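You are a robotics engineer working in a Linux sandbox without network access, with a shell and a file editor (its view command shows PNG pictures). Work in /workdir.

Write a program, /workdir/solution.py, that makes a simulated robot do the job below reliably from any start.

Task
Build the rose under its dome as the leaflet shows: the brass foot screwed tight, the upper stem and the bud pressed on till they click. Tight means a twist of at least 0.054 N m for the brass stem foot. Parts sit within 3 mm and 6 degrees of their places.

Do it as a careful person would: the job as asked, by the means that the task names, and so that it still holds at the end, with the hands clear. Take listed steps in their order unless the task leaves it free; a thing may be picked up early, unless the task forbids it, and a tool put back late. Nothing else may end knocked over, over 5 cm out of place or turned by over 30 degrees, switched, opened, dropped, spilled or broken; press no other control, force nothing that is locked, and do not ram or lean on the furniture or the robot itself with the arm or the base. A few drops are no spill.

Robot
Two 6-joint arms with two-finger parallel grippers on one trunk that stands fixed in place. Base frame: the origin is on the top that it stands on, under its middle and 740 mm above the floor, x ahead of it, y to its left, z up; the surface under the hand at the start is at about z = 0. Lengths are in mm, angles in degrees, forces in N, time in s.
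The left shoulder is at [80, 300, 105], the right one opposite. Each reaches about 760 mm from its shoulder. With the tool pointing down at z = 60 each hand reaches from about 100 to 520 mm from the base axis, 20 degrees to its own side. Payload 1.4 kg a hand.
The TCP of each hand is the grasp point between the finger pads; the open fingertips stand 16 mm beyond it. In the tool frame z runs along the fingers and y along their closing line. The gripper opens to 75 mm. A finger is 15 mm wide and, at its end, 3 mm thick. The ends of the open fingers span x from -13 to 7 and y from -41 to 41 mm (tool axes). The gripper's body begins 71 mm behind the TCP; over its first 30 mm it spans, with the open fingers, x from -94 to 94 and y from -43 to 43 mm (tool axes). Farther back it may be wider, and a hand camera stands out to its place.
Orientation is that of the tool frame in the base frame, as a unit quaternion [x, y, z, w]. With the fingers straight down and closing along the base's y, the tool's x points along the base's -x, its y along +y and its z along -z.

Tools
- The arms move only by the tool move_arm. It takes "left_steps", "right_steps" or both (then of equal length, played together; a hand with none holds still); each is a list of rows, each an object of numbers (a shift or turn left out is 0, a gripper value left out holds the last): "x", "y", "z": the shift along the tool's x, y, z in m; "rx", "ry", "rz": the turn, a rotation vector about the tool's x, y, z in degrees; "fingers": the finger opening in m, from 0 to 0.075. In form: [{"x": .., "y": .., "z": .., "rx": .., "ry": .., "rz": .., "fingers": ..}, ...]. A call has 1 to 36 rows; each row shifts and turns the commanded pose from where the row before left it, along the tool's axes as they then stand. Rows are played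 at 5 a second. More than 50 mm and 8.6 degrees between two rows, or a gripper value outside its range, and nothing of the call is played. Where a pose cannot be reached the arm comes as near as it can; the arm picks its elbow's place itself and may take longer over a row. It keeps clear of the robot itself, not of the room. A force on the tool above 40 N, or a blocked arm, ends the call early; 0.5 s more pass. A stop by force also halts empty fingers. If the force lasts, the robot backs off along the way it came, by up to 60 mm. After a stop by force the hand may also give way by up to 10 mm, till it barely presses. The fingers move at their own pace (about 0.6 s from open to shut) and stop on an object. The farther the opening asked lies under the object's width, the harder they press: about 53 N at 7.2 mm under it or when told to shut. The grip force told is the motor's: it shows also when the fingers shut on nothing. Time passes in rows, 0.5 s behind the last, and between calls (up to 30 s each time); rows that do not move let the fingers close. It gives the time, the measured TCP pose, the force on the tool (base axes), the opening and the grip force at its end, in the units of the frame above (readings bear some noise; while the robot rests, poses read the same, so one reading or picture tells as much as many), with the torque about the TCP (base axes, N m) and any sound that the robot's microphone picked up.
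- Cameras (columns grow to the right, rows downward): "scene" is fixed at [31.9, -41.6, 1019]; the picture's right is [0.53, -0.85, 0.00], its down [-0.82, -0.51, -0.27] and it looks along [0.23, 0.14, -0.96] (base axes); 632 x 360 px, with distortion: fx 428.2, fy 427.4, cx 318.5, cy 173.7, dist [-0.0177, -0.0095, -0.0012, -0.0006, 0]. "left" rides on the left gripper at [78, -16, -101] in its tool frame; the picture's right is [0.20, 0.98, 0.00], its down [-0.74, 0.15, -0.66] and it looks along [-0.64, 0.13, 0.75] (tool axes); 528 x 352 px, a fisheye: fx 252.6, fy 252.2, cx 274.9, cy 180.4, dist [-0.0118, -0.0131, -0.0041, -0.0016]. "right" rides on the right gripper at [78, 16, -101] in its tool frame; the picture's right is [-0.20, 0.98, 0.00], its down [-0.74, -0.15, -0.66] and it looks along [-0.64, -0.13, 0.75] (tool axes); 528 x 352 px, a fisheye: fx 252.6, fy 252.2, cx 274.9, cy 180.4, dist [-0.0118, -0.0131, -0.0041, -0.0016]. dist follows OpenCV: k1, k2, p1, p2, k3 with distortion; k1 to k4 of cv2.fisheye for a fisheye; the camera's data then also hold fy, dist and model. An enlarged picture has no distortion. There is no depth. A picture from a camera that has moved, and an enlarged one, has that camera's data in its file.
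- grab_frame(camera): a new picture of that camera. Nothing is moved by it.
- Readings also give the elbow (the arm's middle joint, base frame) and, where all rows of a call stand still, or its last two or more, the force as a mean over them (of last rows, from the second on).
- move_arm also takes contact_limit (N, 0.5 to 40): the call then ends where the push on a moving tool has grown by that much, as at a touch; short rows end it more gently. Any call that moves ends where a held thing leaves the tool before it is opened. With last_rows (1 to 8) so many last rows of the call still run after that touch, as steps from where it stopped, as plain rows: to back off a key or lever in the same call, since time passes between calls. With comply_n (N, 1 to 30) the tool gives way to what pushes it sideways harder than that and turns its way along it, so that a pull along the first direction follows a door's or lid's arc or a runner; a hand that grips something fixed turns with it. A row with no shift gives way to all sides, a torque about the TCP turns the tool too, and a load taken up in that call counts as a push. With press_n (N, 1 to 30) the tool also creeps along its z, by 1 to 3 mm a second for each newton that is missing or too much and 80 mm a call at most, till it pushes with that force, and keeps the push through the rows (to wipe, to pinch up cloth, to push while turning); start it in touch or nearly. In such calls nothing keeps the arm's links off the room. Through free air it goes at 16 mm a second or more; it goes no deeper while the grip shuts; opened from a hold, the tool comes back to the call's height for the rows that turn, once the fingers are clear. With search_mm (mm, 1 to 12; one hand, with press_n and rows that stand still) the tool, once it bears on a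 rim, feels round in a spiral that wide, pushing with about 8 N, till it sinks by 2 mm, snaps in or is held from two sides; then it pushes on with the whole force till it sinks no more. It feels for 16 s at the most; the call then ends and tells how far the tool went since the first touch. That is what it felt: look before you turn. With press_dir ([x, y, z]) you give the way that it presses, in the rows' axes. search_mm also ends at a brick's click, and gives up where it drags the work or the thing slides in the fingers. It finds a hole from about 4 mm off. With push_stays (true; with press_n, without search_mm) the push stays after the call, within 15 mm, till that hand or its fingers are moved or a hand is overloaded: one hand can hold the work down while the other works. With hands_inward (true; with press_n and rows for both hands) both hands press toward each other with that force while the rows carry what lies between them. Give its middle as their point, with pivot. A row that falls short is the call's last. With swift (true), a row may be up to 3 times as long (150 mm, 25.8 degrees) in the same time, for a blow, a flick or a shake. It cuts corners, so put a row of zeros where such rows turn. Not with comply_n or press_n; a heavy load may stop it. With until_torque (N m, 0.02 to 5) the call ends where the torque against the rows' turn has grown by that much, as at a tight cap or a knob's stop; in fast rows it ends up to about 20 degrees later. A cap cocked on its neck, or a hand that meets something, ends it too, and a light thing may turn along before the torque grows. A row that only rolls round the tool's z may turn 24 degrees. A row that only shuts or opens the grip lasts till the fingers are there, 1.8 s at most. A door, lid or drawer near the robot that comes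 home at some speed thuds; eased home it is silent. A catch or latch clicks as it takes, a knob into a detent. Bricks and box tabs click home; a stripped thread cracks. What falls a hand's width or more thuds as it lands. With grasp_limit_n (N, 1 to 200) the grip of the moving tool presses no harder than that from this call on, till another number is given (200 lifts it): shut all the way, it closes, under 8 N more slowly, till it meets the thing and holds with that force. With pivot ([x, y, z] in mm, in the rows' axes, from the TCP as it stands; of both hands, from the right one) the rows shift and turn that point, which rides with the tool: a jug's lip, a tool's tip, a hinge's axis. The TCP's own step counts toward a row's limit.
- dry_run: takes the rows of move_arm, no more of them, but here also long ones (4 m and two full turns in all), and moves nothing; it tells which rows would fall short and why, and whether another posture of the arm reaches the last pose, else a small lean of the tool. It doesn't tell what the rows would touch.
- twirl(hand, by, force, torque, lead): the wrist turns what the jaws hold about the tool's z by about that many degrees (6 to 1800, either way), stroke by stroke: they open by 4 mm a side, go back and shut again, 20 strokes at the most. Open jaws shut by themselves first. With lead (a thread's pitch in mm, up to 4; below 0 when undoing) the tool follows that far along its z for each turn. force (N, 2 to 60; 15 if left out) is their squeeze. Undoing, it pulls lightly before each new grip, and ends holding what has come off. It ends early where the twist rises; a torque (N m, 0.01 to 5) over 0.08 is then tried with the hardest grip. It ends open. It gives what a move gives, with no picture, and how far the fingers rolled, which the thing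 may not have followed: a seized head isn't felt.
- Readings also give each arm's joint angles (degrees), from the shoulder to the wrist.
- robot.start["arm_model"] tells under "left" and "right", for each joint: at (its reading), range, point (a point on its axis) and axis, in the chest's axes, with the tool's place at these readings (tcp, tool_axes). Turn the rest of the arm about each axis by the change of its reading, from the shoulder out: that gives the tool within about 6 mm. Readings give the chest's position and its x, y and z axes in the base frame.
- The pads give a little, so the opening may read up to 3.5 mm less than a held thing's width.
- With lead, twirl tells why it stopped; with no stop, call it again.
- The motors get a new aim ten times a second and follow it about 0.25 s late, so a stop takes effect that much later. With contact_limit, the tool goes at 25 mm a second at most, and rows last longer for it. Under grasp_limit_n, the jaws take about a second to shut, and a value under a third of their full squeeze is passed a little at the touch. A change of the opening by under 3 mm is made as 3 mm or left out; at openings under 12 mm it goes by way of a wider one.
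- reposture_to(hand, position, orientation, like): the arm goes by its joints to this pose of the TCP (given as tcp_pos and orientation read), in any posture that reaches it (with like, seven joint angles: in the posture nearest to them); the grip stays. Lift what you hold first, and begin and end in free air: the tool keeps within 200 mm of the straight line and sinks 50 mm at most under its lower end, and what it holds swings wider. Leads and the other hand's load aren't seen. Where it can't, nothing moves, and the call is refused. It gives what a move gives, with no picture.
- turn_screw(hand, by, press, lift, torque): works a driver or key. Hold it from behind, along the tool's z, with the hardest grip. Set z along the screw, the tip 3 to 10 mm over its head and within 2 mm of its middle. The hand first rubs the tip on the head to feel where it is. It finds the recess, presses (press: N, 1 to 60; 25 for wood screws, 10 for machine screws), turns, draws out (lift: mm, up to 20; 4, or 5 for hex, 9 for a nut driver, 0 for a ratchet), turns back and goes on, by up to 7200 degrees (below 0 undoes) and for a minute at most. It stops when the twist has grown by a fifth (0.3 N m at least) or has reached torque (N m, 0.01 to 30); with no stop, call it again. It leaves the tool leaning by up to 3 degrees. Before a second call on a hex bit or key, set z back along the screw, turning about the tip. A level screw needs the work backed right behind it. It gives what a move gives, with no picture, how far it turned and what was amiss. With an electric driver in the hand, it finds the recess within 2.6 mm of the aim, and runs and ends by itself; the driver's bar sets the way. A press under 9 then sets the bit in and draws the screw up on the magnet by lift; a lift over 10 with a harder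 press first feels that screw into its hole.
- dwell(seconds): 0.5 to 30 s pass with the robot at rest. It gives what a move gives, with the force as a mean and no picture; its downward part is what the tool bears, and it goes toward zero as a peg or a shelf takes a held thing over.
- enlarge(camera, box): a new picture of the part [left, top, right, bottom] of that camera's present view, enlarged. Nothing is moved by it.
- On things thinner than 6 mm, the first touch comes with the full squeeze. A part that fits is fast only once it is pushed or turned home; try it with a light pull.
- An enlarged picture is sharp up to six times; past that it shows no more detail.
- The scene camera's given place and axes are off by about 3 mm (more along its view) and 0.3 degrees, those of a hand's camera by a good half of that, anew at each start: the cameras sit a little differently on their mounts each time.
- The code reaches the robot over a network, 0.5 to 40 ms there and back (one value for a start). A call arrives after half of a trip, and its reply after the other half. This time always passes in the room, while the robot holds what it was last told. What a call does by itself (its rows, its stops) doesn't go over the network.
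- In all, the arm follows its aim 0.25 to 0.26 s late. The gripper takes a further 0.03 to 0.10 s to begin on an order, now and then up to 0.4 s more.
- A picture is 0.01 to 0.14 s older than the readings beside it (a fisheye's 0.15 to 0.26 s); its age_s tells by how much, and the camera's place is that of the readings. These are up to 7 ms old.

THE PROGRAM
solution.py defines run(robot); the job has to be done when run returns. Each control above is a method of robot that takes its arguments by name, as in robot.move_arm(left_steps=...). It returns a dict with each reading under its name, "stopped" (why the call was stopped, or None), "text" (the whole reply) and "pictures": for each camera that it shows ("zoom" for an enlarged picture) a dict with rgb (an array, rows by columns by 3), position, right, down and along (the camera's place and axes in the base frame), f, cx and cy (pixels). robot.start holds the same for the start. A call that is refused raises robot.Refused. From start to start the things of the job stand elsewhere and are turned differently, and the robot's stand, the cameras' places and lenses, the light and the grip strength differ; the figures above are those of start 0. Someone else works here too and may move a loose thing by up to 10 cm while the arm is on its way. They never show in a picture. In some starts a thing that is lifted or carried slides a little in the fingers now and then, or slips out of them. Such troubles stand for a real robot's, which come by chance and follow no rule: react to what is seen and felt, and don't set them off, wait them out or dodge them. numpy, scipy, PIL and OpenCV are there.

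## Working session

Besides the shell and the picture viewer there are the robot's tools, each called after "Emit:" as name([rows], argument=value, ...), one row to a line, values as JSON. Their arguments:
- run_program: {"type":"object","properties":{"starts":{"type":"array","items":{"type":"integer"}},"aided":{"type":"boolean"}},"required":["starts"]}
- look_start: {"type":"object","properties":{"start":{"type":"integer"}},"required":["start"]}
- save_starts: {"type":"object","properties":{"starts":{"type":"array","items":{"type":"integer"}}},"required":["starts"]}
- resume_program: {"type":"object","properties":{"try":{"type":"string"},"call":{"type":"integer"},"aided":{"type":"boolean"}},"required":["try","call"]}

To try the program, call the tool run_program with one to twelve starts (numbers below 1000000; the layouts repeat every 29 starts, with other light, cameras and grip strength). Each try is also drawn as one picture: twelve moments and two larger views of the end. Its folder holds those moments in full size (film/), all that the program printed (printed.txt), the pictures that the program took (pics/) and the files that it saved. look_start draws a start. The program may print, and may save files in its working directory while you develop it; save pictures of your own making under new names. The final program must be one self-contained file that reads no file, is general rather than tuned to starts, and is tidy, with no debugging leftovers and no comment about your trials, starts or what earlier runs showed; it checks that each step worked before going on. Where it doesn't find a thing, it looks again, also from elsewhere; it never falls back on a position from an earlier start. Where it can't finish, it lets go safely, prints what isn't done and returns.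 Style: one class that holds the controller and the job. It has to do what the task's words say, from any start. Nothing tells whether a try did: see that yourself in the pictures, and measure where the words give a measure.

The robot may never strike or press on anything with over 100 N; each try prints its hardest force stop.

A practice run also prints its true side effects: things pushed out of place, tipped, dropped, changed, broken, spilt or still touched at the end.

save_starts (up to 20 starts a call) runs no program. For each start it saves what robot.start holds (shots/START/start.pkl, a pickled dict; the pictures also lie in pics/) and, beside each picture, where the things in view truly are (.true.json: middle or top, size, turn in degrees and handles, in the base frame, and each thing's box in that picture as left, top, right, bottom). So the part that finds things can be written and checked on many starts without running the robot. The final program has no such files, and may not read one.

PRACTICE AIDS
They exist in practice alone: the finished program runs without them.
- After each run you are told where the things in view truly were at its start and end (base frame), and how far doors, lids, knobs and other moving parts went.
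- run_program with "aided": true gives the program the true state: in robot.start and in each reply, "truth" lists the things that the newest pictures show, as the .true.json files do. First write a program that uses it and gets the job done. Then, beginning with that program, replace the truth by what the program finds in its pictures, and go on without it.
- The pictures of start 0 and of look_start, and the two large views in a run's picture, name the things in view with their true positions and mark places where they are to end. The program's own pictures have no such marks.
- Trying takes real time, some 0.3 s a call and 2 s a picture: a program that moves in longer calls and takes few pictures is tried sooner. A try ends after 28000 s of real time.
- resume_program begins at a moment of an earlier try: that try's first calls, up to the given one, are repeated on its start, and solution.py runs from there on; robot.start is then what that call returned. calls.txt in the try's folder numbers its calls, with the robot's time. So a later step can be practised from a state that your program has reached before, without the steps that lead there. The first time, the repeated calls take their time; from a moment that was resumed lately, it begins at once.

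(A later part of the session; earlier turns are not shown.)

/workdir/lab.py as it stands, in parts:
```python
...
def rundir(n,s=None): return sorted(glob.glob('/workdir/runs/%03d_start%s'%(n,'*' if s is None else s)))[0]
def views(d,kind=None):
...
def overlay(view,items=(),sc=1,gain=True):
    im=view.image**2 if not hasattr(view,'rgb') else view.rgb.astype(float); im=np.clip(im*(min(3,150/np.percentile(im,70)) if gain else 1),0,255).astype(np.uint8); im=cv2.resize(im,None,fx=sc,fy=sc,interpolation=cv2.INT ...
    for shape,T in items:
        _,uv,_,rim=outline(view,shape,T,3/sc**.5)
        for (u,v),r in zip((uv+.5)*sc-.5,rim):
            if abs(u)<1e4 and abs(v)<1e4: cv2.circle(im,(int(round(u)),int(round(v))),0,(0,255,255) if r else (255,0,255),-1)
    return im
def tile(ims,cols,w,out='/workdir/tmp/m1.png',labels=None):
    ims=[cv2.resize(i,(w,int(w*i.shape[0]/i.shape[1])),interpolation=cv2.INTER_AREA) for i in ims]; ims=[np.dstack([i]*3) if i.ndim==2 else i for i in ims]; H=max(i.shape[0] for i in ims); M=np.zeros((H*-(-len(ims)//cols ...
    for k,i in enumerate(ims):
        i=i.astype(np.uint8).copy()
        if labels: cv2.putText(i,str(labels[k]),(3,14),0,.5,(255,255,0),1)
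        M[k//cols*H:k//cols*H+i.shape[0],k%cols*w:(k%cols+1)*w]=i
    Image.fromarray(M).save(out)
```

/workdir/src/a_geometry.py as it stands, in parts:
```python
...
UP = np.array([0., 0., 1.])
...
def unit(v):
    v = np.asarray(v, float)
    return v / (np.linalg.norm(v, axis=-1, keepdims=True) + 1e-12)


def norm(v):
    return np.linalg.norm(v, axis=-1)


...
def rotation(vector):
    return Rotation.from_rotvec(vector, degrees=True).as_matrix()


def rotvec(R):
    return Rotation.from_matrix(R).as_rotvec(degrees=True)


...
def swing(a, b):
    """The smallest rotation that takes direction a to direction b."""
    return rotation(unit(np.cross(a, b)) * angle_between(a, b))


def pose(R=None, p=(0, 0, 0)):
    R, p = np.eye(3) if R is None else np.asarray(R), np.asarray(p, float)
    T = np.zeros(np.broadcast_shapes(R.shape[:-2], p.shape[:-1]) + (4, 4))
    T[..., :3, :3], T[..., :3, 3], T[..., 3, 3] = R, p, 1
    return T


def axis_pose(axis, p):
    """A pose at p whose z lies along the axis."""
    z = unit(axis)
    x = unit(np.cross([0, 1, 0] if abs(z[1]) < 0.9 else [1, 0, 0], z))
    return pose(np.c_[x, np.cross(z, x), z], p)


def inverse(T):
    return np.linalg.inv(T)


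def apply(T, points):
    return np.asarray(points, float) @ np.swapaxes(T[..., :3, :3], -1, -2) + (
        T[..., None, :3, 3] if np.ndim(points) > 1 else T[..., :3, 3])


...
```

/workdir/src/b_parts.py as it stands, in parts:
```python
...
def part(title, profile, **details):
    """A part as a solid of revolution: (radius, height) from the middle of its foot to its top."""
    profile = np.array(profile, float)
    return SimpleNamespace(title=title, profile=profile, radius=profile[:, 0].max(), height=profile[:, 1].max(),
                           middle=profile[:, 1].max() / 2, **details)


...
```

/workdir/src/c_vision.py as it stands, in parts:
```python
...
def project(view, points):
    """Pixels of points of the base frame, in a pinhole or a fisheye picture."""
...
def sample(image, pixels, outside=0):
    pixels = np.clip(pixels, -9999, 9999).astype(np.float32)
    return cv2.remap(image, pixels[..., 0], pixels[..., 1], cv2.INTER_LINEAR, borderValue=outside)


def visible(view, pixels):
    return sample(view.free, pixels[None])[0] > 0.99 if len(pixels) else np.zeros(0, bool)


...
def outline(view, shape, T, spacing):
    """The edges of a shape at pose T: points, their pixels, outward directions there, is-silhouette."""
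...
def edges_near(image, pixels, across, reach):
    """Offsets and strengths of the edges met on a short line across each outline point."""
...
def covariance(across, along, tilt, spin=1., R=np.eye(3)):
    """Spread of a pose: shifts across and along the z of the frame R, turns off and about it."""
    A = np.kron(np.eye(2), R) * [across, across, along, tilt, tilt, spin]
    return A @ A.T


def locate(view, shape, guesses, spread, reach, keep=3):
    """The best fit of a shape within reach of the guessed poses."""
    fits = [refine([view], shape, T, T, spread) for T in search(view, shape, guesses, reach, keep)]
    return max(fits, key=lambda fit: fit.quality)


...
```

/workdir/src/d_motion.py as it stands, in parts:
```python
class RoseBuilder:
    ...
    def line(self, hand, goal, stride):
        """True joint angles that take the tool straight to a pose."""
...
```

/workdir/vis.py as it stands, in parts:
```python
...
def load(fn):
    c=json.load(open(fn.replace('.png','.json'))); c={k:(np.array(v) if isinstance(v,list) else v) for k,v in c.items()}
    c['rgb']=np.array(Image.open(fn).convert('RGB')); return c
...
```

```bash
cd /workdir; cat src/e_look.py; cat dev.py lab.py build.py x1.py x2.py
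```

```text
    # ---- Pictures ----

    def picture_mount(self, hand, picture):
        """The camera's pose in the tool, as the picture gives it."""
        R = Rotation.from_matrix(np.c_[picture['right'], picture['down'], picture['along']]).as_matrix()
        return inverse(forward(hand, self.read[hand])) @ pose(R, picture['position'])

    @staticmethod
    def picture_view(picture, camera):
        image = cv2.GaussianBlur(np.sqrt(np.asarray(picture['rgb'], np.float32)), (0, 0), 0.8)
        free = np.zeros(image.shape[:2], np.float32)
        free[3:-3, 3:-3] = 1
        return SimpleNamespace(image=image, free=free, edges=None, pose=camera, f=picture['f'],
                               centre=np.array([picture['cx'], picture['cy']]),
                               dist=np.array(picture['dist']) if picture.get('model') == 'fisheye' else None)

    def camera(self, hand, links, errors):
        """The true pose of a hand's camera."""
        tool = forward(hand, links + self.deviation(hand, links, errors))
        return tool @ self.mount[hand] @ pose(rotation(errors[9:12]), errors[6:9])

    def come_to_rest(self, hand):
        for _ in range(4):
            before = self.read[hand]
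            if self.resting[hand]:
                return
            self.call('dwell', seconds=0.5)
            self.resting[hand] = abs(self.read[hand] - before).max() < 0.15

    def take(self, hand, point=None, radius=None):
        """A picture by the hand's camera: the whole of it, or enlarged round a point."""
        self.come_to_rest(hand)
        links = self.links(hand)
        camera = self.camera(hand, links, self.errors[hand])
        if point is None:
            picture = self.call('grab_frame', camera=hand)['pictures'][hand]
        else:
            lens = self.lens[hand]
            lens.pose = camera
            half = max(36, lens.f * np.arctan(radius / norm(point - lens.pose[:3, 3])))
            size = np.array(lens.image.shape[1::-1])
            middle = np.clip(project(lens, point), 30, size - 30)
            box = np.r_[np.maximum(middle - half, 0), np.minimum(middle + half, size)]
            picture = self.call('enlarge', camera=hand, box=[int(v) for v in box])['pictures']['zoom']
        view = self.picture_view(picture, camera)
        view.hand, view.links = hand, links
        mask_fingers(view, self.tool(hand), self.opening(hand))
        return view

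    def viewpoints(self, hand, point, distance, elevation=(25, 80), count=1500, margin=15):
        """Joint angles of free poses from which the camera sees the point beyond the fingertips."""
        u = self.random.uniform(size=(7, count))
        heading = np.degrees(np.arctan2(*(point - arm_base(hand))[1::-1]))
        R = (turn(2, heading + 50 * u[0] - 25) @ turn(1, 10 - 75 * u[1]) @ turn(0, 60 * u[2] - 30) @ DOWNWARD
             @ turn(2, 200 * u[3] - 100))
        ray = unit(np.c_[0.5 * u[4] - 0.25, -0.22 - 0.25 * u[5], np.ones(count)]) @ self.mount[hand][:3, :3].T
        seen = self.mount[hand][:3, 3] + ray * (distance[0] + (distance[1] - distance[0]) * u[6])[:, None]
        poses = pose(R, point - (R @ seen[..., None])[..., 0])
        steep = 90 - angle_between((R @ ray[..., None])[..., 0], -UP)
        q, gap = self.room(hand, poses[(steep > elevation[0]) & (steep < elevation[1])], margin=5)
        return q[gap > margin]

    def look_at(self, hand, point, distance, elevation=(25, 80), unlike=()):
        """Moves to a near viewpoint, or to one whose joint angles differ most from those given."""
        for stretch in (1, 1.3, 1.7, 2.2):
            q = self.viewpoints(hand, point, np.array(distance) * stretch, elevation)
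            if len(q) > 5:
                cost = norm((q - self.joints(hand)) * LEVERS)
                if len(unlike):
                    cost = 0.02 * cost - norm((q[:, None] - np.array(unlike)) * [2, 1.5, 1.5, 1, 1, 0.6]).min(1)
                for k in np.argsort(cost)[:4]:
                    corners = self.route(hand, q[k])
                    if corners is not None:
                        return self.run_route(hand, corners)
        raise RuntimeError('no viewpoint for the %s hand' % hand)

    # ---- Calibration ----

    def retract(self, hand):
        """From the start pose back and up, away from whatever stands ahead."""
        self.anchor(hand)
        T = self.tool(hand)
        back = shifted(T, [-55, 0, 25])
        self.slide(hand, back, 15, opening=30)
        high = pose(turn(1, -20) @ DOWNWARD, [min(back[0, 3] - 40, 270), T[1, 3], 235])
        self.slide(hand, high, 25)

    def lookout(self, hand, azimuth, pitch=20):
        """A high pose from which the camera overlooks the table; the azimuth counts inward."""
        R = turn(2, SIDE[hand] * azimuth)
        self.travel(hand, solve_joints(hand, pose(R @ turn(1, -pitch) @ DOWNWARD, arm_base(hand) + R @ [190, 0, 150])))

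    def sight_plinth(self, hand, guess, reach):
        """Fits the plinth in an enlarged picture and keeps the sighting for the calibration."""
        shape = PARTS['plinth']
        view = self.take(hand, apply(guess, [0, 0, 20]), 72 + reach)
        ray = guess[:3, 3] - view.pose[:3, 3]
        guesses = [shifted(guess, k * ray) for k in ((0, -0.05, 0.05, -0.1, 0.1) if reach > 15 else (0,))]
        fit = locate(view, shape, guesses, covariance(15, 15, 4 if reach > 15 else 1), reach, 4)
        self.show(view, [(shape, fit.pose)], 'plinth %.2f' % fit.quality)  # dev
        if fit.quality < 0.45:
            return None
        self.sightings.append(SimpleNamespace(hand=hand, links=view.links, spot=self.spot,
                                              seen=inverse(view.pose) @ fit.pose))
        return fit.pose

    def calibrate(self):
        """Finds joint offsets, camera mounts and bending such that all sightings show one level plinth."""
        spots = sorted({s.spot for s in self.sightings})
        groups = []
        for hand in HANDS:
            own = [s for s in self.sightings if s.hand == hand]
            if own:
                groups.append((hand, *[np.array(v) for v in zip(*[(s.links, s.seen, spots.index(s.spot))
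                                                                  for s in own])]))
        expected = np.tile([2.5] * 6 + [1.7] * 3 + [0.25] * 3 + [0.05, 0.15, 0.25], 2)

        def misses(x):
            out = [x[:30] / expected]
            places = np.c_[x[30:].reshape(-1, 2), np.full(len(spots), BOARD_TOP + 20)]
            for hand, links, seen, spot in groups:
                T = self.camera(hand, links, x[:30].reshape(2, 15)[HANDS.index(hand)]) @ seen
                noise = 0.25 + norm(seen[:, :3, 3])[:, None] / 600
                out.append(((T[:, :3, 3] + 20 * T[:, :3, 2] - places[spot]) / noise).ravel())
                out.append((np.degrees(T[:, :2, 2]) / 0.25).ravel())
            return np.concatenate(out)

        start = np.r_[self.errors['left'], self.errors['right'], np.tile(self.things['plinth'][:2, 3], len(spots))]
        solution = least_squares(misses, start, loss='soft_l1', f_scale=1.5)
        self.note('calibration', len(self.sightings), 'rms %.2f max %.1f' % (solution.fun[30:].std(), abs(solution.fun[30:]).max()), solution.x[:15], solution.x[15:30], solution.x[-2:], level=2)  # dev
        self.errors = dict(zip(HANDS, solution.x[:30].reshape(2, 15)))
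        self.things['plinth'] = pose(None, [*solution.x[-2:], BOARD_TOP])

    def find_plinth(self, hand):
        """Looks for a large circle from ever more places, and checks it by its outline."""
        for azimuth in (45, 20, 70, 0):
            self.lookout(hand, azimuth)
            maps = edge_maps(*top_view(self.take(hand), 16))
            for place in map_peaks(np.max([ring_votes(maps, r) for r in (56, 60, 64, 68, 72)], 0), 3, 60):
                found = self.sight_plinth(hand, pose(None, [*place, BOARD_TOP]), 35)
                if found is not None:
                    return found
        raise RuntimeError('the plinth was not found')

    def study_plinth(self, hand, count, distance):
        """Looks at the plinth from very different postures and calibrates with what was seen."""
        for _ in range(count):
            known = [s.links for s in self.sightings if s.hand == hand]
            self.look_at(hand, apply(self.things['plinth'], [0, 0, 20]), distance, unlike=known)
            if self.sight_plinth(hand, self.things['plinth'], 25 if len(known) < 4 else 10) is not None:
                self.calibrate()


# ======== development only ========
import pickle, time, sys, traceback, os
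np.set_printoptions(precision=2, suppress=True, linewidth=220)
NAMES = {'round plinth':'plinth','moss ring':'moss','brass stem foot':'foot','leaf trio':'leaf','upper stem':'stem','petal cup':'cup','inner bud':'bud','clear dome':'dome'}
LOG = open('dev.log','w'); COUNT=[0,0]; CALLS=[]
def note(self,*a,level=1):
    s='%3d %5.0f '%(COUNT[0],self.readings.get('clock',0))+' '.join('%.2f'%x if isinstance(x,(float,np.floating)) else str(x) for x in a)
    LOG.write((' ' if level>1 else '')+s+'\n'); LOG.flush()
    if level<1: print(s)
def show(self,view,items=(),label=''):
    im=np.clip(view.image**2*np.where(view.free>0.99,1,.6)[...,None],0,255); im=np.clip(im*min(3,150/np.percentile(im,70)),0,255).astype(np.uint8).copy()
    for shape,T in items:
        try: _,uv,_,rim=outline(view,shape,T,3)
        except Exception: continue
        for (u,v),r in zip(uv,rim):
            if abs(u)<1e4 and abs(v)<1e4: cv2.circle(im,(int(round(u)),int(round(v))),0,(0,255,255) if r else (255,0,255),-1)
    cv2.putText(im,label,(4,im.shape[0]-8),0,.55,(255,255,0),1); COUNT[1]+=1
    cv2.imwrite('v%04d_%03d_%s.jpg'%(COUNT[0],COUNT[1],label.split(' ')[0]),im[...,::-1],[1,88])
RoseBuilder.note=note; RoseBuilder.show=show
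_call=RoseBuilder.call
def call(self,tool,**k):
    COUNT[0]+=1; r=_call(self,tool,**k)
    if 'truth' in r or 'truth' in self.readings:
        self.truth={**getattr(self,'truth',{}),**{NAMES.get(t['name'],t['name']):t for t in r.get('truth',[])}}
    extra=[l for l in r['text'].split('\n') if l and not l.startswith(('clock','left_','right_','chest','truth','left joints','right joints')) and 'times; it has' not in l]
    if extra and tool not in('grab_frame','enlarge'): self.note('TEXT',tool,' | '.join(extra)[:400])
    return r
RoseBuilder.call=call
_take=RoseBuilder.take
def take(self,*a,**k):
    v=_take(self,*a,**k); v.call=COUNT[0]; v.tool=self.tool(v.hand); v.opening=self.opening(v.hand)
    pickle.dump(dict({a:b for a,b in vars(v).items() if a not in('image','free','edges')},things=dict(self.things),held=dict(self.held),built=list(self.built),board=self.board,truth=getattr(self,'truth',None),errors=self.errors[v.hand]),open('view%04d.pk'%COUNT[0],'wb'))
    return v
RoseBuilder.take=take
def checkpoint(self,name):
    st={a:b for a,b in vars(self).items() if a!='robot'}; pickle.dump((COUNT[0],st),open('cp_%s.pk'%name,'wb')); self.note('checkpoint',name,COUNT[0])
RoseBuilder.checkpoint=checkpoint
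def restore(robot,path):
    b=RoseBuilder.__new__(RoseBuilder); n,st=pickle.load(open(path,'rb')); vars(b).update(st); b.robot=robot; return b
def true_things(self):
    out={}
    for n,t in self.truth.items():
        c=np.array(t['centre'],float)
        if n in PARTS: out[n]=pose(None,[c[0],c[1],round(t['foot_top_z'][0]/9)*9.]) if t['tilt']<45 else None
        if n=='rose dome board': self.board=pose(turn(2,t['yaw']+90),[c[0],c[1],0])
        if n=='rose dome leaflet': self.leaflet=leaflet_pose(c[0]-96,c[1],t['yaw']+90)
    return out
RoseBuilder.true_things=true_things
MOVES=[]
_follow=RoseBuilder.follow
def follow(self,hand,path,*a,**k):
    dirs=self.lead(hand,path)[1]; q0=self.links(hand); r=_follow(self,hand,path,*a,**k)
    J=jacobian(hand,self.read[hand]); tq=J[:3].T@np.array(self.readings[hand+'_ft_force'])*.057296+J[3:].T@np.array(self.readings[hand+'_moment'])
    MOVES.append(dict(hand=hand,call=COUNT[0],goal=self.as_read(hand,np.array(path[-1])),q0=q0,links=self.links(hand),read=self.read[hand],aim=self.aim[hand],dirs=dirs,tq=tq,n=len(path),held=self.held[hand] and self.held[hand][0]))
    pickle.dump(MOVES,open('moves.pk','wb')); return r
RoseBuilder.follow=follow
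# offline helpers: the program's source plus loaders for saved views
import sys,os,json,glob,builtins
sys.path.insert(0,'/workdir'); import build
_src=build.source().replace("open('dev.log','w')","open('/workdir/tmp/dev.log','w')"); exec(compile(_src,'solution','exec'))
from PIL import Image
def rundir(n,s=None): return sorted(glob.glob('/workdir/runs/%03d_start%s'%(n,'*' if s is None else s)))[0]
def views(d,kind=None):
    out=[]; pics=[(f,json.load(open(f))) for f in sorted(glob.glob(d+'/pics/*.json')) if 'true' not in f and not os.path.basename(f).startswith('000')]
    for f in sorted(glob.glob(d+'/view*.pk')):
        v=pickle.load(open(f,'rb'))
        while pics:
            pf,c=pics.pop(0)
            if abs(c['f']-v['f'])<1e-6 and abs(c['cx']-v['centre'][0])<1e-6: break
        if kind and (v['dist'] is None)!=(kind=='zoom'): continue
        c['rgb']=np.array(Image.open(pf.replace('.json','.png')).convert('RGB')); w=RoseBuilder.picture_view(c,v['pose']); vars(w).update(v); w.rgb=c['rgb']; w.file=pf
        mask_fingers(w,w.tool,w.opening); out.append(w)
    return out
def overlay(view,items=(),sc=1,gain=True):
    im=view.image**2 if not hasattr(view,'rgb') else view.rgb.astype(float); im=np.clip(im*(min(3,150/np.percentile(im,70)) if gain else 1),0,255).astype(np.uint8); im=cv2.resize(im,None,fx=sc,fy=sc,interpolation=cv2.INTER_CUBIC)
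    for shape,T in items:
        _,uv,_,rim=outline(view,shape,T,3/sc**.5)
        for (u,v),r in zip((uv+.5)*sc-.5,rim):
            if abs(u)<1e4 and abs(v)<1e4: cv2.circle(im,(int(round(u)),int(round(v))),0,(0,255,255) if r else (255,0,255),-1)
    return im
def tile(ims,cols,w,out='/workdir/tmp/m1.png',labels=None):
    ims=[cv2.resize(i,(w,int(w*i.shape[0]/i.shape[1])),interpolation=cv2.INTER_AREA) for i in ims]; ims=[np.dstack([i]*3) if i.ndim==2 else i for i in ims]; H=max(i.shape[0] for i in ims); M=np.zeros((H*-(-len(ims)//cols),w*cols,3),np.uint8)
    for k,i in enumerate(ims):
        i=i.astype(np.uint8).copy()
        if labels: cv2.putText(i,str(labels[k]),(3,14),0,.5,(255,255,0),1)
        M[k//cols*H:k//cols*H+i.shape[0],k%cols*w:(k%cols+1)*w]=i
    Image.fromarray(M).save(out)
import glob,sys,re
def source(final=False):
    s=''.join(open(f).read() for f in sorted(glob.glob('/workdir/src/*.py')))
    return '\n'.join(l for l in s.split('\n') if not l.endswith('# dev')) if final else s+open('/workdir/dev.py').read()
if __name__=='__main__':
    a=sys.argv[1] if len(sys.argv)>1 else ''
    s=source(a=='final')
    if a.endswith('.py'): s+='\n'+open(a).read()
    compile(s,'solution.py','exec'); open('/workdir/solution.py','w').write(s); print(len(s.split('\n')),'lines')
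def run(robot):
    b=RoseBuilder(robot); b.spot=0; b.truth={NAMES.get(t['name'],t['name']):t for t in robot.start['truth']}
    try:
        for h in HANDS: b.retract(h)
        for h in HANDS:
            b.things['plinth']=b.find_plinth(h); b.calibrate()
            b.study_plinth(h,4,(260,380))
            b.lookout(h,0); b.take(h)
        b.note(b.things['plinth'][:3,3], b.truth['plinth']['centre'],level=0)
        tt=b.true_things(); tt.pop('plinth')
        for n,T in tt.items():
            b.things[n]=T if T is not None else pose(None,np.array(b.truth[n]['centre'])-[0,0,28])
        b.explored=True
        for h in HANDS:
            b.study_plinth(h,5,(160,230)); b.lookout(h,0)
        b.note(b.things['plinth'][:3,3], b.truth['plinth']['centre'],level=0)
        b.checkpoint('cal')
    except Exception: traceback.print_exc(file=sys.stdout)
def run(robot):
    b=restore(robot,'/workdir/runs/013_start9/cp_cal.pk'); tags={}
    try:
        for n,h,rad in (('cup','left',38),('bud','left',30),('foot','right',34),('stem','right',30),('dome','right',110),('knob','right',26)):
            if n=='foot': b.lookout('left',0)
            c=np.array(b.truth['dome' if n=='knob' else n]['centre'],float)+([0,0,78] if n=='knob' else 0)+[2,3,0]; known=[b.joints(h)]
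            for el in ((8,20),(15,30),(30,45),(45,60),(65,85),(15,40)):
                if n in('dome','knob') and el[0]>30: continue
                try: b.look_at(h,c,(300,380) if n=='dome' else (170,210),el,unlike=known)
                except RuntimeError as e: print(n,el,e); continue
                known.append(b.joints(h)); v=b.take(h,c,rad+5); tags[v.call]=n; b.show(v,[],n)
    except Exception: traceback.print_exc(file=sys.stdout)
    pickle.dump(tags,open('tags.pk','wb'))
```

```bash
cd /workdir; cat > tmp/a.py <<'E'
exec(open('/workdir/lab.py').read())
ims=[];labs=[]
for n in (14,17):
    d=rundir(n); tags=pickle.load(open(d+'/tags.pk','rb'))
    for v in views(d,'zoom'):
        t=tags.get(v.call)
        if n==14 and t not in('moss','leaf'): continue
        if t in ('moss','leaf','cup','bud'): ims.append(overlay(v)); labs.append('%s %d/%d'%(t,n,v.call))
tile(ims,6,320,labels=labs)
ims=[];labs=[]
d=rundir(17); tags=pickle.load(open(d+'/tags.pk','rb'))
for v in views(d,'zoom'):
    t=tags.get(v.call)
    if t in ('foot','stem','dome','knob'): ims.append(overlay(v)); labs.append('%s %d/%d'%(t,n,v.call))
tile(ims,6,320,out='/workdir/tmp/m2.png',labels=labs)
E
python tmp/a.py; ls start0/pics
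```

```text
000_left.json
000_left.png
000_right.json
000_right.png
000_scene.json
000_scene.png
```

View /workdir/tmp/m1.png

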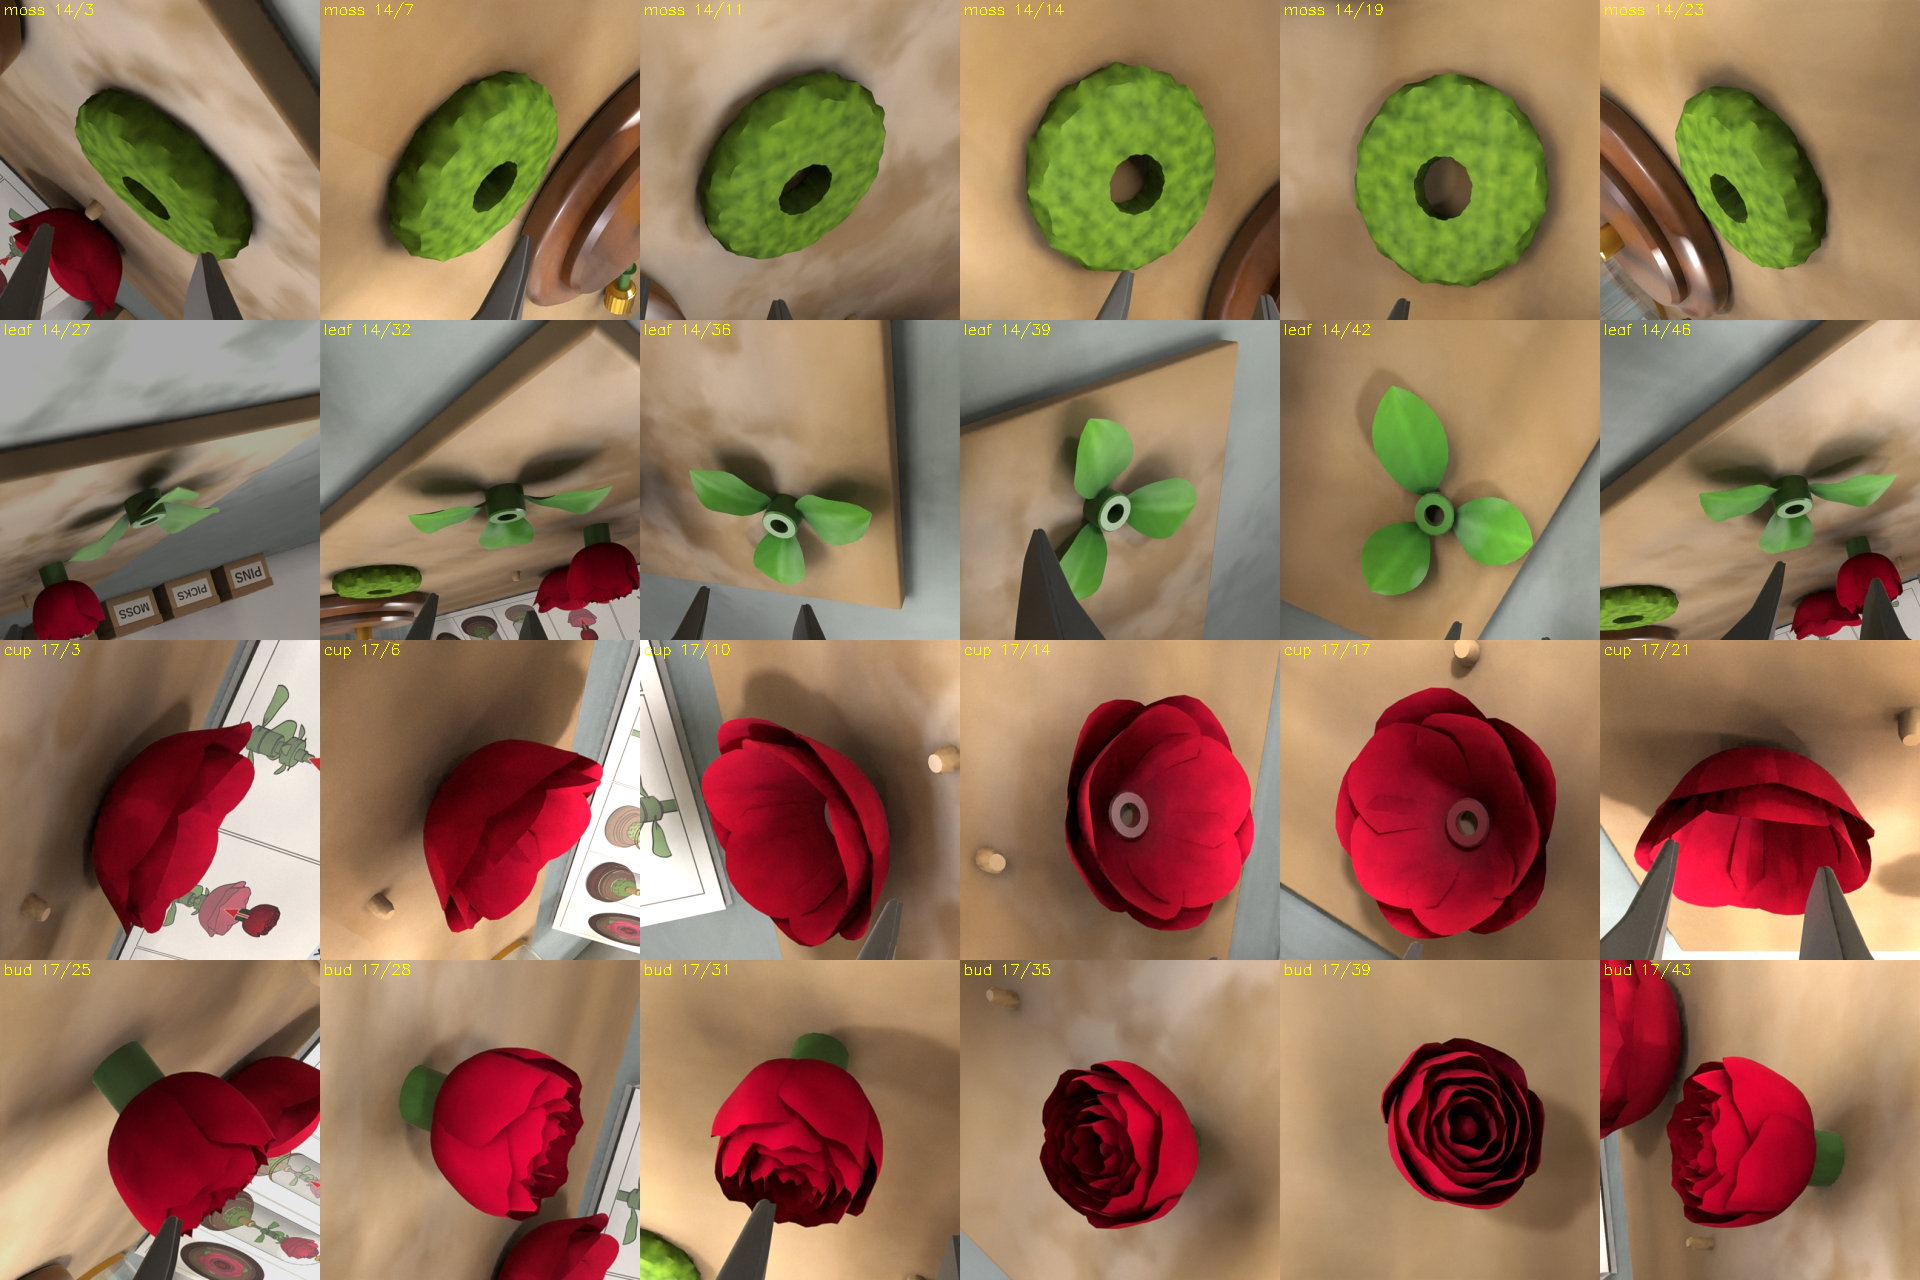

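View /workdir/tmp/m2.png

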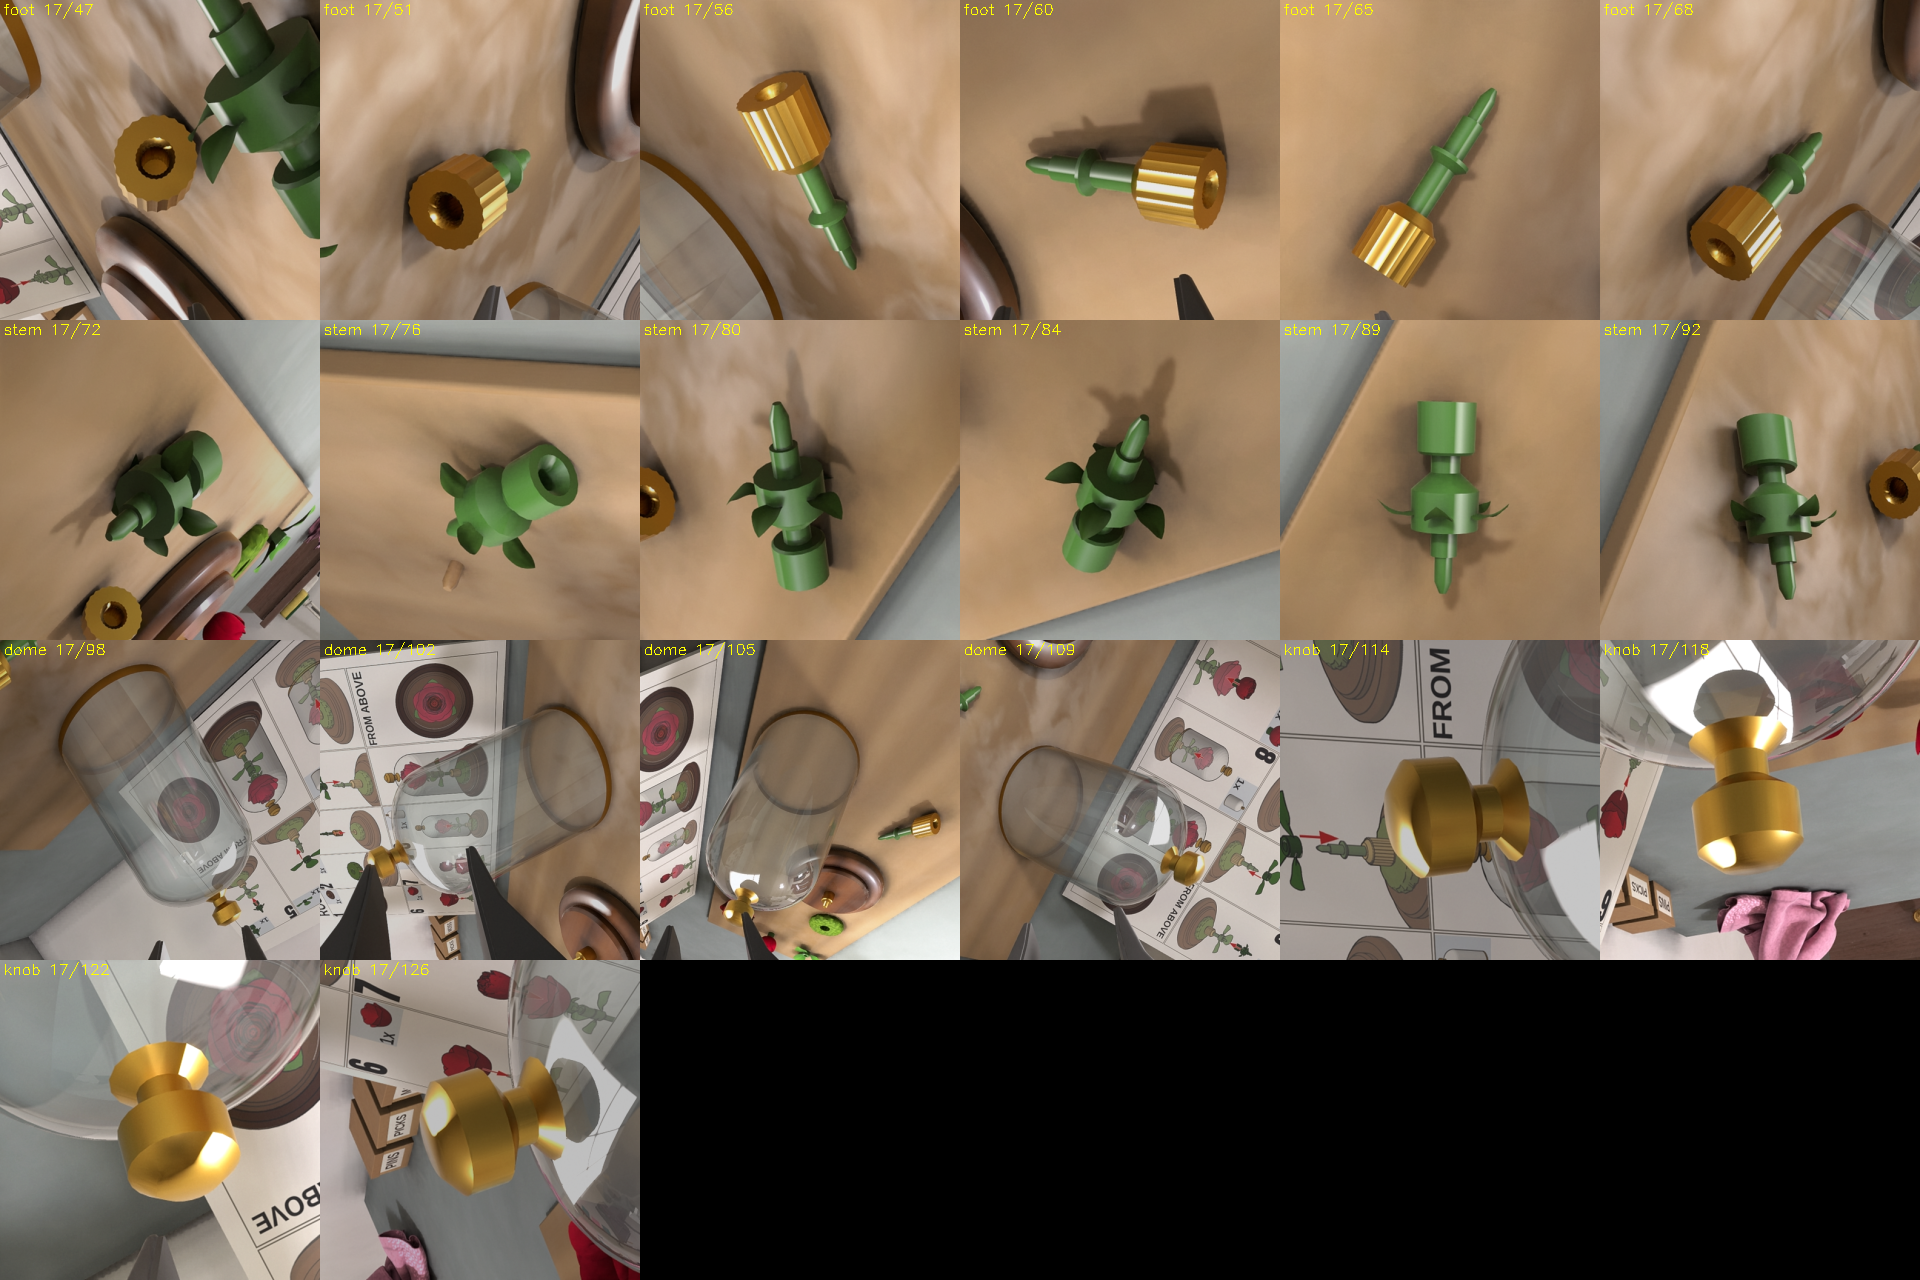

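```bash
cd /workdir; cat >> lab.py <<'E'
def tagged(n,name):
    d=rundir(n); tags=pickle.load(open(d+'/tags.pk','rb')); return [v for v in views(d,'zoom') if tags.get(v.call)==name]
def triangulate(vs,px):
    A=np.zeros((3,3));b=np.zeros(3)
    for v,p in zip(vs,px):
        if p is None: continue
        d=v.pose[:3,:3]@unit(np.r_[(np.array(p)-v.centre)/v.f,1]); P=np.eye(3)-np.outer(d,d); A+=P; b+=P@v.pose[:3,3]
    return np.linalg.solve(A,b)
def rectify(v,T,R,h0,h1,sc=10,top=None,step=5):
    e=apply(inverse(T),v.pose[:3,3]); side=unit(np.cross([0,0,1],e))
    r,h=np.meshgrid(np.arange(-R,R,1/sc),np.arange(h1,h0,-1/sc))
    P=r[...,None]*side+h[...,None]*UP if top is None else np.dstack([r,h,0*r+top])
    im=sample(overlay(v),project(v,P@T[:3,:3].T+T[:3,3])).copy(); g=im.copy()
    for x in range(-int(R)//step*step,int(R)+1,step): cv2.line(g,(int((x+R)*sc),0),(int((x+R)*sc),9999),(255,255,255),1); cv2.putText(im,str(x),(int((x+R)*sc),30),0,.4,(255,255,0),1)
    for y in range(int(h0)//step*step,int(h1)+1,step): cv2.line(g,(0,int((h1-y)*sc)),(9999,int((h1-y)*sc)),(255,255,255),1); cv2.putText(im,str(y),(0,int((h1-y)*sc)),0,.4,(255,255,0),1)
    return cv2.addWeighted(im,.75,g,.25,0)
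def joint(vs,Ts,mk,par,free,widths=(4,3,2,1.5,1,1,.8),spread=None):
    """per-view poses (prior: the given ones) + shape parameters"""
    par=dict(par); Ts=list(Ts); P=[T.copy() for T in Ts]; n=len(vs); p0=dict(par)
    for w in widths:
        sh=part('',mk(par)); H=np.zeros((6*n+len(free),)*2); g=np.zeros(len(H)); qs=[]
        for i,v in enumerate(vs):
            T=Ts[i]; mid=apply(T,[0,0,sh.middle]); pts,px,ac,rim=outline(v,sh,T,2); s=visible(v,px); pts,px,ac=pts[s],px[s],ac[s]
            sl=np.stack([((project(v,pts+.01*e)-px)*ac).sum(1)/.01 for e in np.eye(3)],1); J=np.zeros((len(px),len(H))); J[:,6*i:6*i+6]=np.c_[sl,np.radians(np.cross(pts-mid,sl))]
            loc=apply(inverse(T),pts); rh=np.c_[np.hypot(loc[:,0],loc[:,1]),loc[:,2]]; pr=sh.profile; d=np.diff(pr,axis=0)
            t=np.clip(((rh[:,None]-pr[:-1])*d).sum(-1)/((d*d).sum(-1)+1e-9),0,1); k=norm(pr[:-1]+t[...,None]*d-rh[:,None]).argmin(1); t=t[np.arange(len(k)),k][:,None]
            for j,f in enumerate(free):
                dp=(np.array(mk({**par,f:par[f]+.01}),float)-pr)/.01; m=dp[k]*(1-t)+dp[k+1]*t
                J[:,6*n+j]=((np.c_[unit(loc[:,:2])*m[:,:1],m[:,1]]@T[:3,:3].T)*sl).sum(1)
            off,st=edges_near(v.image,px,ac,int(2.5*w+2)); m=st*np.exp(-.5*(off/w)**2); tot=m.sum(1); wt=tot/(tot+.15)*np.minimum(tot,1)/(1.5*max(w,1))**2
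            H+=J.T@(J*wt[:,None]); g+=J.T@(wt*(m*off).sum(1)/(tot+1e-9)); F=inverse(covariance(1,1,.5) if spread is None else spread); qs.append(m.max(1).mean())
            H[6*i:6*i+6,6*i:6*i+6]+=F*4; g[6*i:6*i+6]+=4*F@np.r_[apply(P[i],[0,0,sh.middle])-mid,rotvec(P[i][:3,:3]@T[:3,:3].T)]
        for j,f in enumerate(free): H[6*n+j,6*n+j]+=1; g[6*n+j]+=p0[f]-par[f]
        x=np.linalg.solve(H,g); c=np.array([0,0,sh.middle])
        for i in range(n):
            R=rotation(x[6*i+3:6*i+6])@Ts[i][:3,:3]; Ts[i]=pose(R,apply(Ts[i],c)+x[6*i:6*i+3]-R@c)
        for j,f in enumerate(free): par[f]+=x[6*n+j]
        M=axis_pose(np.mean([T[:3,2] for T in Ts],0),np.mean([T[:3,3] for T in Ts],0)); P=[pose(swing(T[:3,2],M[:3,2])@T[:3,:3],M[:3,3]) for T in Ts]
    print('q',np.array(qs),' '.join('%s=%.2f'%(f,par[f]) for f in free)); print('mean',M[:3,3],M[:3,2],'scatter',np.std([T[:3,3] for T in Ts],0))
    return Ts,par
E
cat > tmp/a.py <<'E'
exec(open('/workdir/lab.py').read())
k=528/320
vs=tagged(17,'foot')
tip=triangulate(vs,[None,None,np.array([853-640,268])*k,np.array([1028-960,163])*k,np.array([1494-1280,88])*k,None])
base=triangulate(vs,[np.array([155,158])*k,np.array([446-320,208])*k,np.array([772-640,92])*k,np.array([1211-960,186])*k,None,np.array([1721-1600,251])*k])
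print(tip,base,norm(tip-base)); Tf=axis_pose(tip-base,base)
ims=[rectify(vs[i],Tf,20,-5,62) for i in (2,3,4)]
vs=tagged(17,'stem')
tip=triangulate(vs,[np.array([112,533-320])*k,None,np.array([777-640,403-320])*k,np.array([1145-960,416-320])*k,np.array([1443-1280,593-320])*k,np.array([1790-1600,599-320])*k])
base=triangulate(vs,[None,np.array([554-320,473-320])*k,None,None,np.array([1447-1280,402-320])*k,None])
print(tip,base,norm(tip-base)); Ts=axis_pose(tip-base,base)
ims+=[rectify(vs[i],Ts,20,-5,62) for i in (4,5)]
tile(ims,5,400); pickle.dump((Tf,Ts),open('tmp/lying.pk','wb'))
print(vs[0].truth['foot'],vs[0].truth['stem'])
E
python tmp/a.py
```

```text
[309.49 -42.9   12.89] [280.81 -91.25  19.77] 56.63132016711951
[ 248.87 -154.25   17.61] [ 225.63 -116.99   15.34] 43.96797273317091
{'name': 'brass stem foot', 'centre': [292.0, -71.0, 16.0], 'size': [19.0, 19.0, 56.0], 'yaw': 132.0, 'tilt': 97, 'foot_top_z': [0.0, 32.0]} {'name': 'upper stem', 'centre': [234.0, -138.0, 17.0], 'size': [17.0, 17.0, 44.0], 'yaw': -164.0, 'tilt': 86, 'foot_top_z': [5.0, 29.0]}
```

View /workdir/tmp/m1.png

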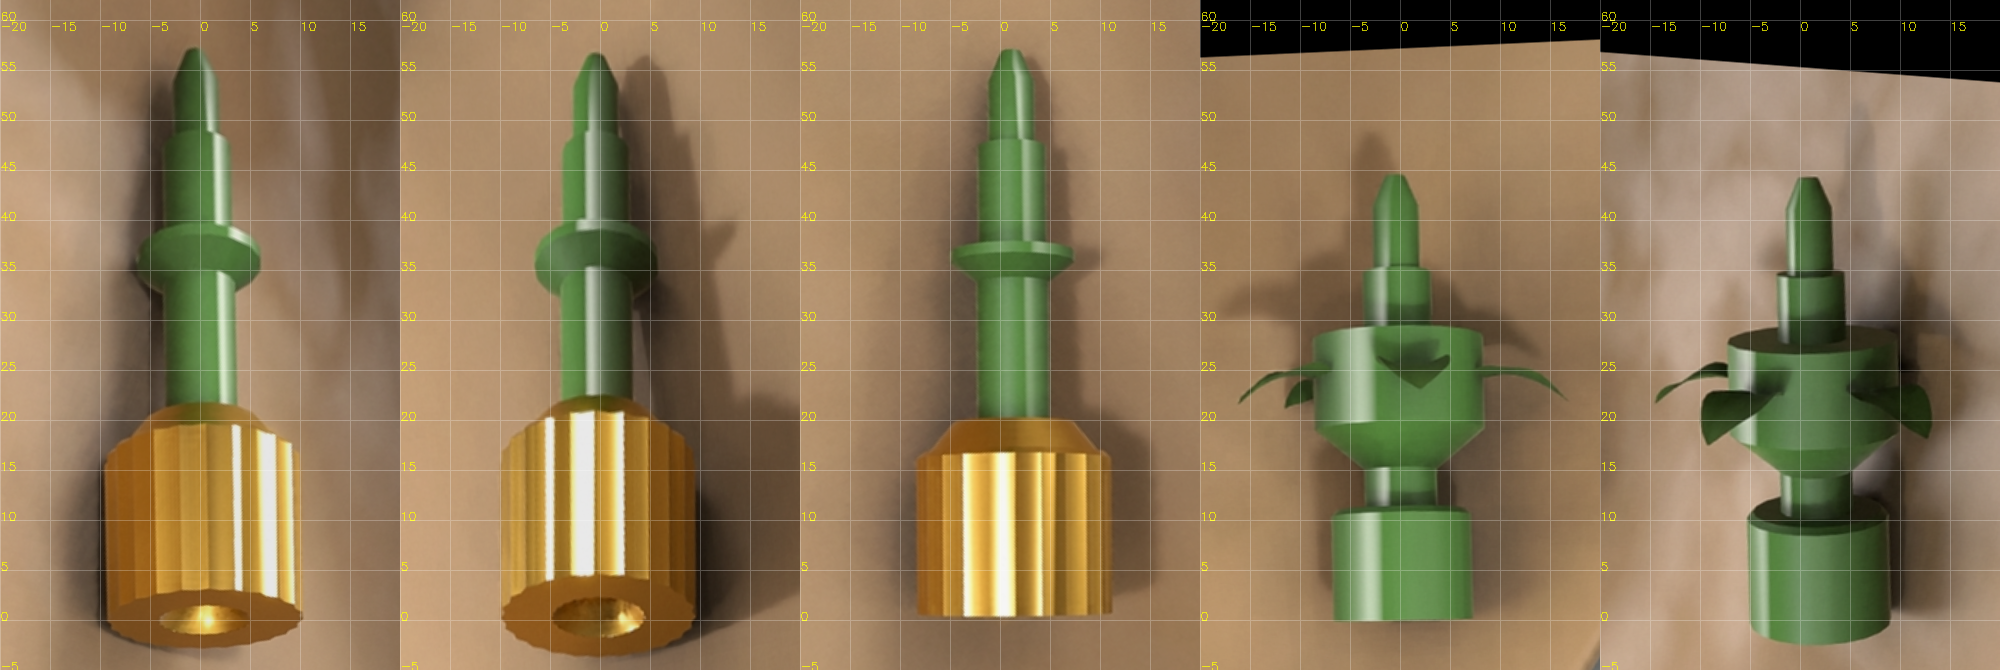

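```bash
cd /workdir; cat > tmp/a.py <<'E'
exec(open('/workdir/lab.py').read())
Tf,Ts=pickle.load(open('tmp/lying.pk','rb'))
def mkf(p): 
    p=SimpleNamespace(**p)
    return [(0,8),(p.hr,8),(p.hr,p.ch),(p.cr,0),(p.R,0),(p.R,p.h1),(p.r2,p.h1),(p.r3,p.h2),(p.rs,p.h2),(p.rs,p.h3),(p.rc,p.h4),(p.rc,p.h5),(p.rl,p.h5),(p.rl,p.h6),(p.rp,p.h6),(p.rp,p.h7),(p.rt,p.H),(0,p.H)]
pf=dict(hr=2.8,ch=1.8,cr=4.5,R=9.5,h1=16,r2=8,r3=5.7,h2=19.5,rs=3.5,h3=33.6,rc=6,h4=36,h5=37.3,rl=3.25,h6=47.5,rp=2.3,h7=53,rt=1,H=56.2)
vs=tagged(17,'foot')[1:]; sh=part('',mkf(pf))
T0=[locate(v,sh,[Tf],covariance(2,2,1),4).pose for v in vs]
T,pf=joint(vs,T0,mkf,pf,list(pf))
T,pf=joint(vs,T,mkf,pf,list(pf),widths=(1.5,1,1,.8))
ims=[overlay(v,[(part('',mkf(pf)),t)],2)[200:900,200:900] for v,t in zip(vs,T)]
def mks(p): 
    p=SimpleNamespace(**p)
    return [(0,8),(p.hr,8),(p.hr,p.ch),(p.cr,0),(p.R,0),(p.R,p.h1),(p.r2,p.h2),(p.rs,p.h2),(p.rs,p.h3),(p.rc,p.h4),(p.rc,p.h5),(p.rl,p.h5),(p.rl,p.h6),(p.rp,p.h6),(p.rp,p.h7),(p.rt,p.H),(0,p.H)]
ps=dict(hr=2.5,ch=2,cr=4.8,R=7,h1=10.7,r2=6,h2=11.3,rs=3.5,h3=15,rc=8.5,h4=20,h5=29,rl=3.3,h6=35,rp=2.3,h7=41,rt=1,H=44)
vs=tagged(17,'stem')[1:]; sh=part('',mks(ps))
T0=[locate(v,sh,[Ts],covariance(2,2,1),4).pose for v in vs]
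T,ps=joint(vs,T0,mks,ps,list(ps))
T,ps=joint(vs,T,mks,ps,list(ps),widths=(1.5,1,1,.8))
ims+=[overlay(v,[(part('',mks(ps)),t)],2)[200:900,200:900] for v,t in zip(vs,T)]
tile(ims,5,400)
print(np.round(mkf(pf),1).tolist()); print(np.round(mks(ps),1).tolist())
k=528/320; ims=[]
vs=tagged(14,'moss'); c=triangulate(vs,[np.array(p)*k for p in [(147,198),(495-320,187),(805-640,190),(1137-960,184),(1443-1280,187),(1729-1600,198)]]); print('moss top',c)
out={}
out['moss']=pose(None,c-[0,0,12]); ims+=[rectify(vs[i],out['moss'],35,-12,28,sc=9) for i in (0,5)]
vs=tagged(14,'leaf'); c=triangulate(vs,[np.array(p)*k for p in [(149,520-320),(507-320,517-320),(779-640,526-320),(1115-960,514-320),(1435-1280,515-320),(1794-1600,509-320)]]); print('leaf top',c)
out['leaf']=pose(None,c-[0,0,10]); ims+=[rectify(vs[i],out['leaf'],35,-12,28,sc=9) for i in (1,)]
vs=tagged(17,'cup'); c=triangulate(vs,[None,None,None,np.array([1129-960,815-640])*k,np.array([1468-1280,823-640])*k,None]); print('cup hub',c)
out['cup']=pose(None,[c[0],c[1],9]); ims+=[rectify(vs[i],out['cup'],35,-12,38,sc=9) for i in (0,1,5)]
vs=tagged(17,'bud'); c=triangulate(vs,[np.array([120,1068-960])*k,np.array([418-320,1097-960])*k,np.array([821-640,1050-960])*k,None,np.array([1465-1280,1128-960])*k,np.array([1826-1600,1157-960])*k]); print('bud',c)
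out['bud']=pose(None,[c[0],c[1],9]); ims+=[rectify(vs[i],out['bud'],35,-8,48,sc=9) for i in (0,1,5)]
tile(ims,3,630,out='tmp/m2.png'); pickle.dump(out,open('tmp/up.pk','wb'))
E
python tmp/a.py
```

```text
q [0.69 0.71 0.78 0.81 0.69] hr=3.07 ch=1.86 cr=4.60 R=9.69 h1=15.51 r2=8.71 r3=5.95 h2=19.15 rs=3.53 h3=33.18 rc=6.15 h4=35.16 h5=36.22 rl=3.28 h6=46.80 rp=2.22 h7=53.20 rt=1.16 H=55.71
mean [281.34 -91.36  19.64] [ 0.5   0.86 -0.13] scatter [0.6  0.46 0.6 ]
q [0.7  0.73 0.79 0.81 0.71] hr=3.20 ch=1.98 cr=4.61 R=9.69 h1=15.50 r2=8.90 r3=5.95 h2=19.13 rs=3.54 h3=33.14 rc=6.14 h4=35.13 h5=36.19 rl=3.28 h6=46.75 rp=2.22 h7=53.18 rt=0.96 H=56.12
mean [281.28 -91.37  19.72] [ 0.5   0.86 -0.13] scatter [0.6  0.45 0.61]
q [0.68 0.78 0.74 0.77 0.76] hr=2.75 ch=1.99 cr=4.67 R=7.03 h1=10.53 r2=6.39 h2=11.15 rs=3.63 h3=15.15 rc=8.49 h4=19.15 h5=28.30 rl=3.39 h6=34.85 rp=2.28 h7=41.06 rt=1.18 H=43.44
mean [ 225.55 -117.06   14.74] [ 0.54 -0.84  0.08] scatter [0.44 0.63 1.31]
q [0.7  0.78 0.76 0.79 0.77] hr=2.80 ch=1.95 cr=4.66 R=7.03 h1=10.52 r2=6.39 h2=11.14 rs=3.63 h3=15.13 rc=8.48 h4=19.13 h5=28.28 rl=3.40 h6=34.82 rp=2.30 h7=41.15 rt=1.38 H=43.50
mean [ 225.49 -117.13   14.87] [ 0.54 -0.84  0.08] scatter [0.42 0.65 1.29]
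[[0.0, 8.0], [3.2, 8.0], [3.2, 2.0], [4.6, 0.0], [9.7, 0.0], [9.7, 15.5], [8.9, 15.5], [6.0, 19.1], [3.5, 19.1], [3.5, 33.1], [6.1, 35.1], [6.1, 36.2], [3.3, 36.2], [3.3, 46.7], [2.2, 46.7], [2.2, 53.2], [1.0, 56.1], [0.0, 56.1]]
[[0.0, 8.0], [2.8, 8.0], [2.8, 1.9], [4.7, 0.0], [7.0, 0.0], [7.0, 10.5], [6.4, 11.1], [3.6, 11.1], [3.6, 15.1], [8.5, 19.1], [8.5, 28.3], [3.4, 28.3], [3.4, 34.8], [2.3, 34.8], [2.3, 41.1], [1.4, 43.5], [0.0, 43.5]]
moss top [270.42 161.88  20.22]
leaf top [248.83 299.68  18.81]
cup hub [416.28 213.41  16.49]
bud [336.45 288.64   8.46]
```

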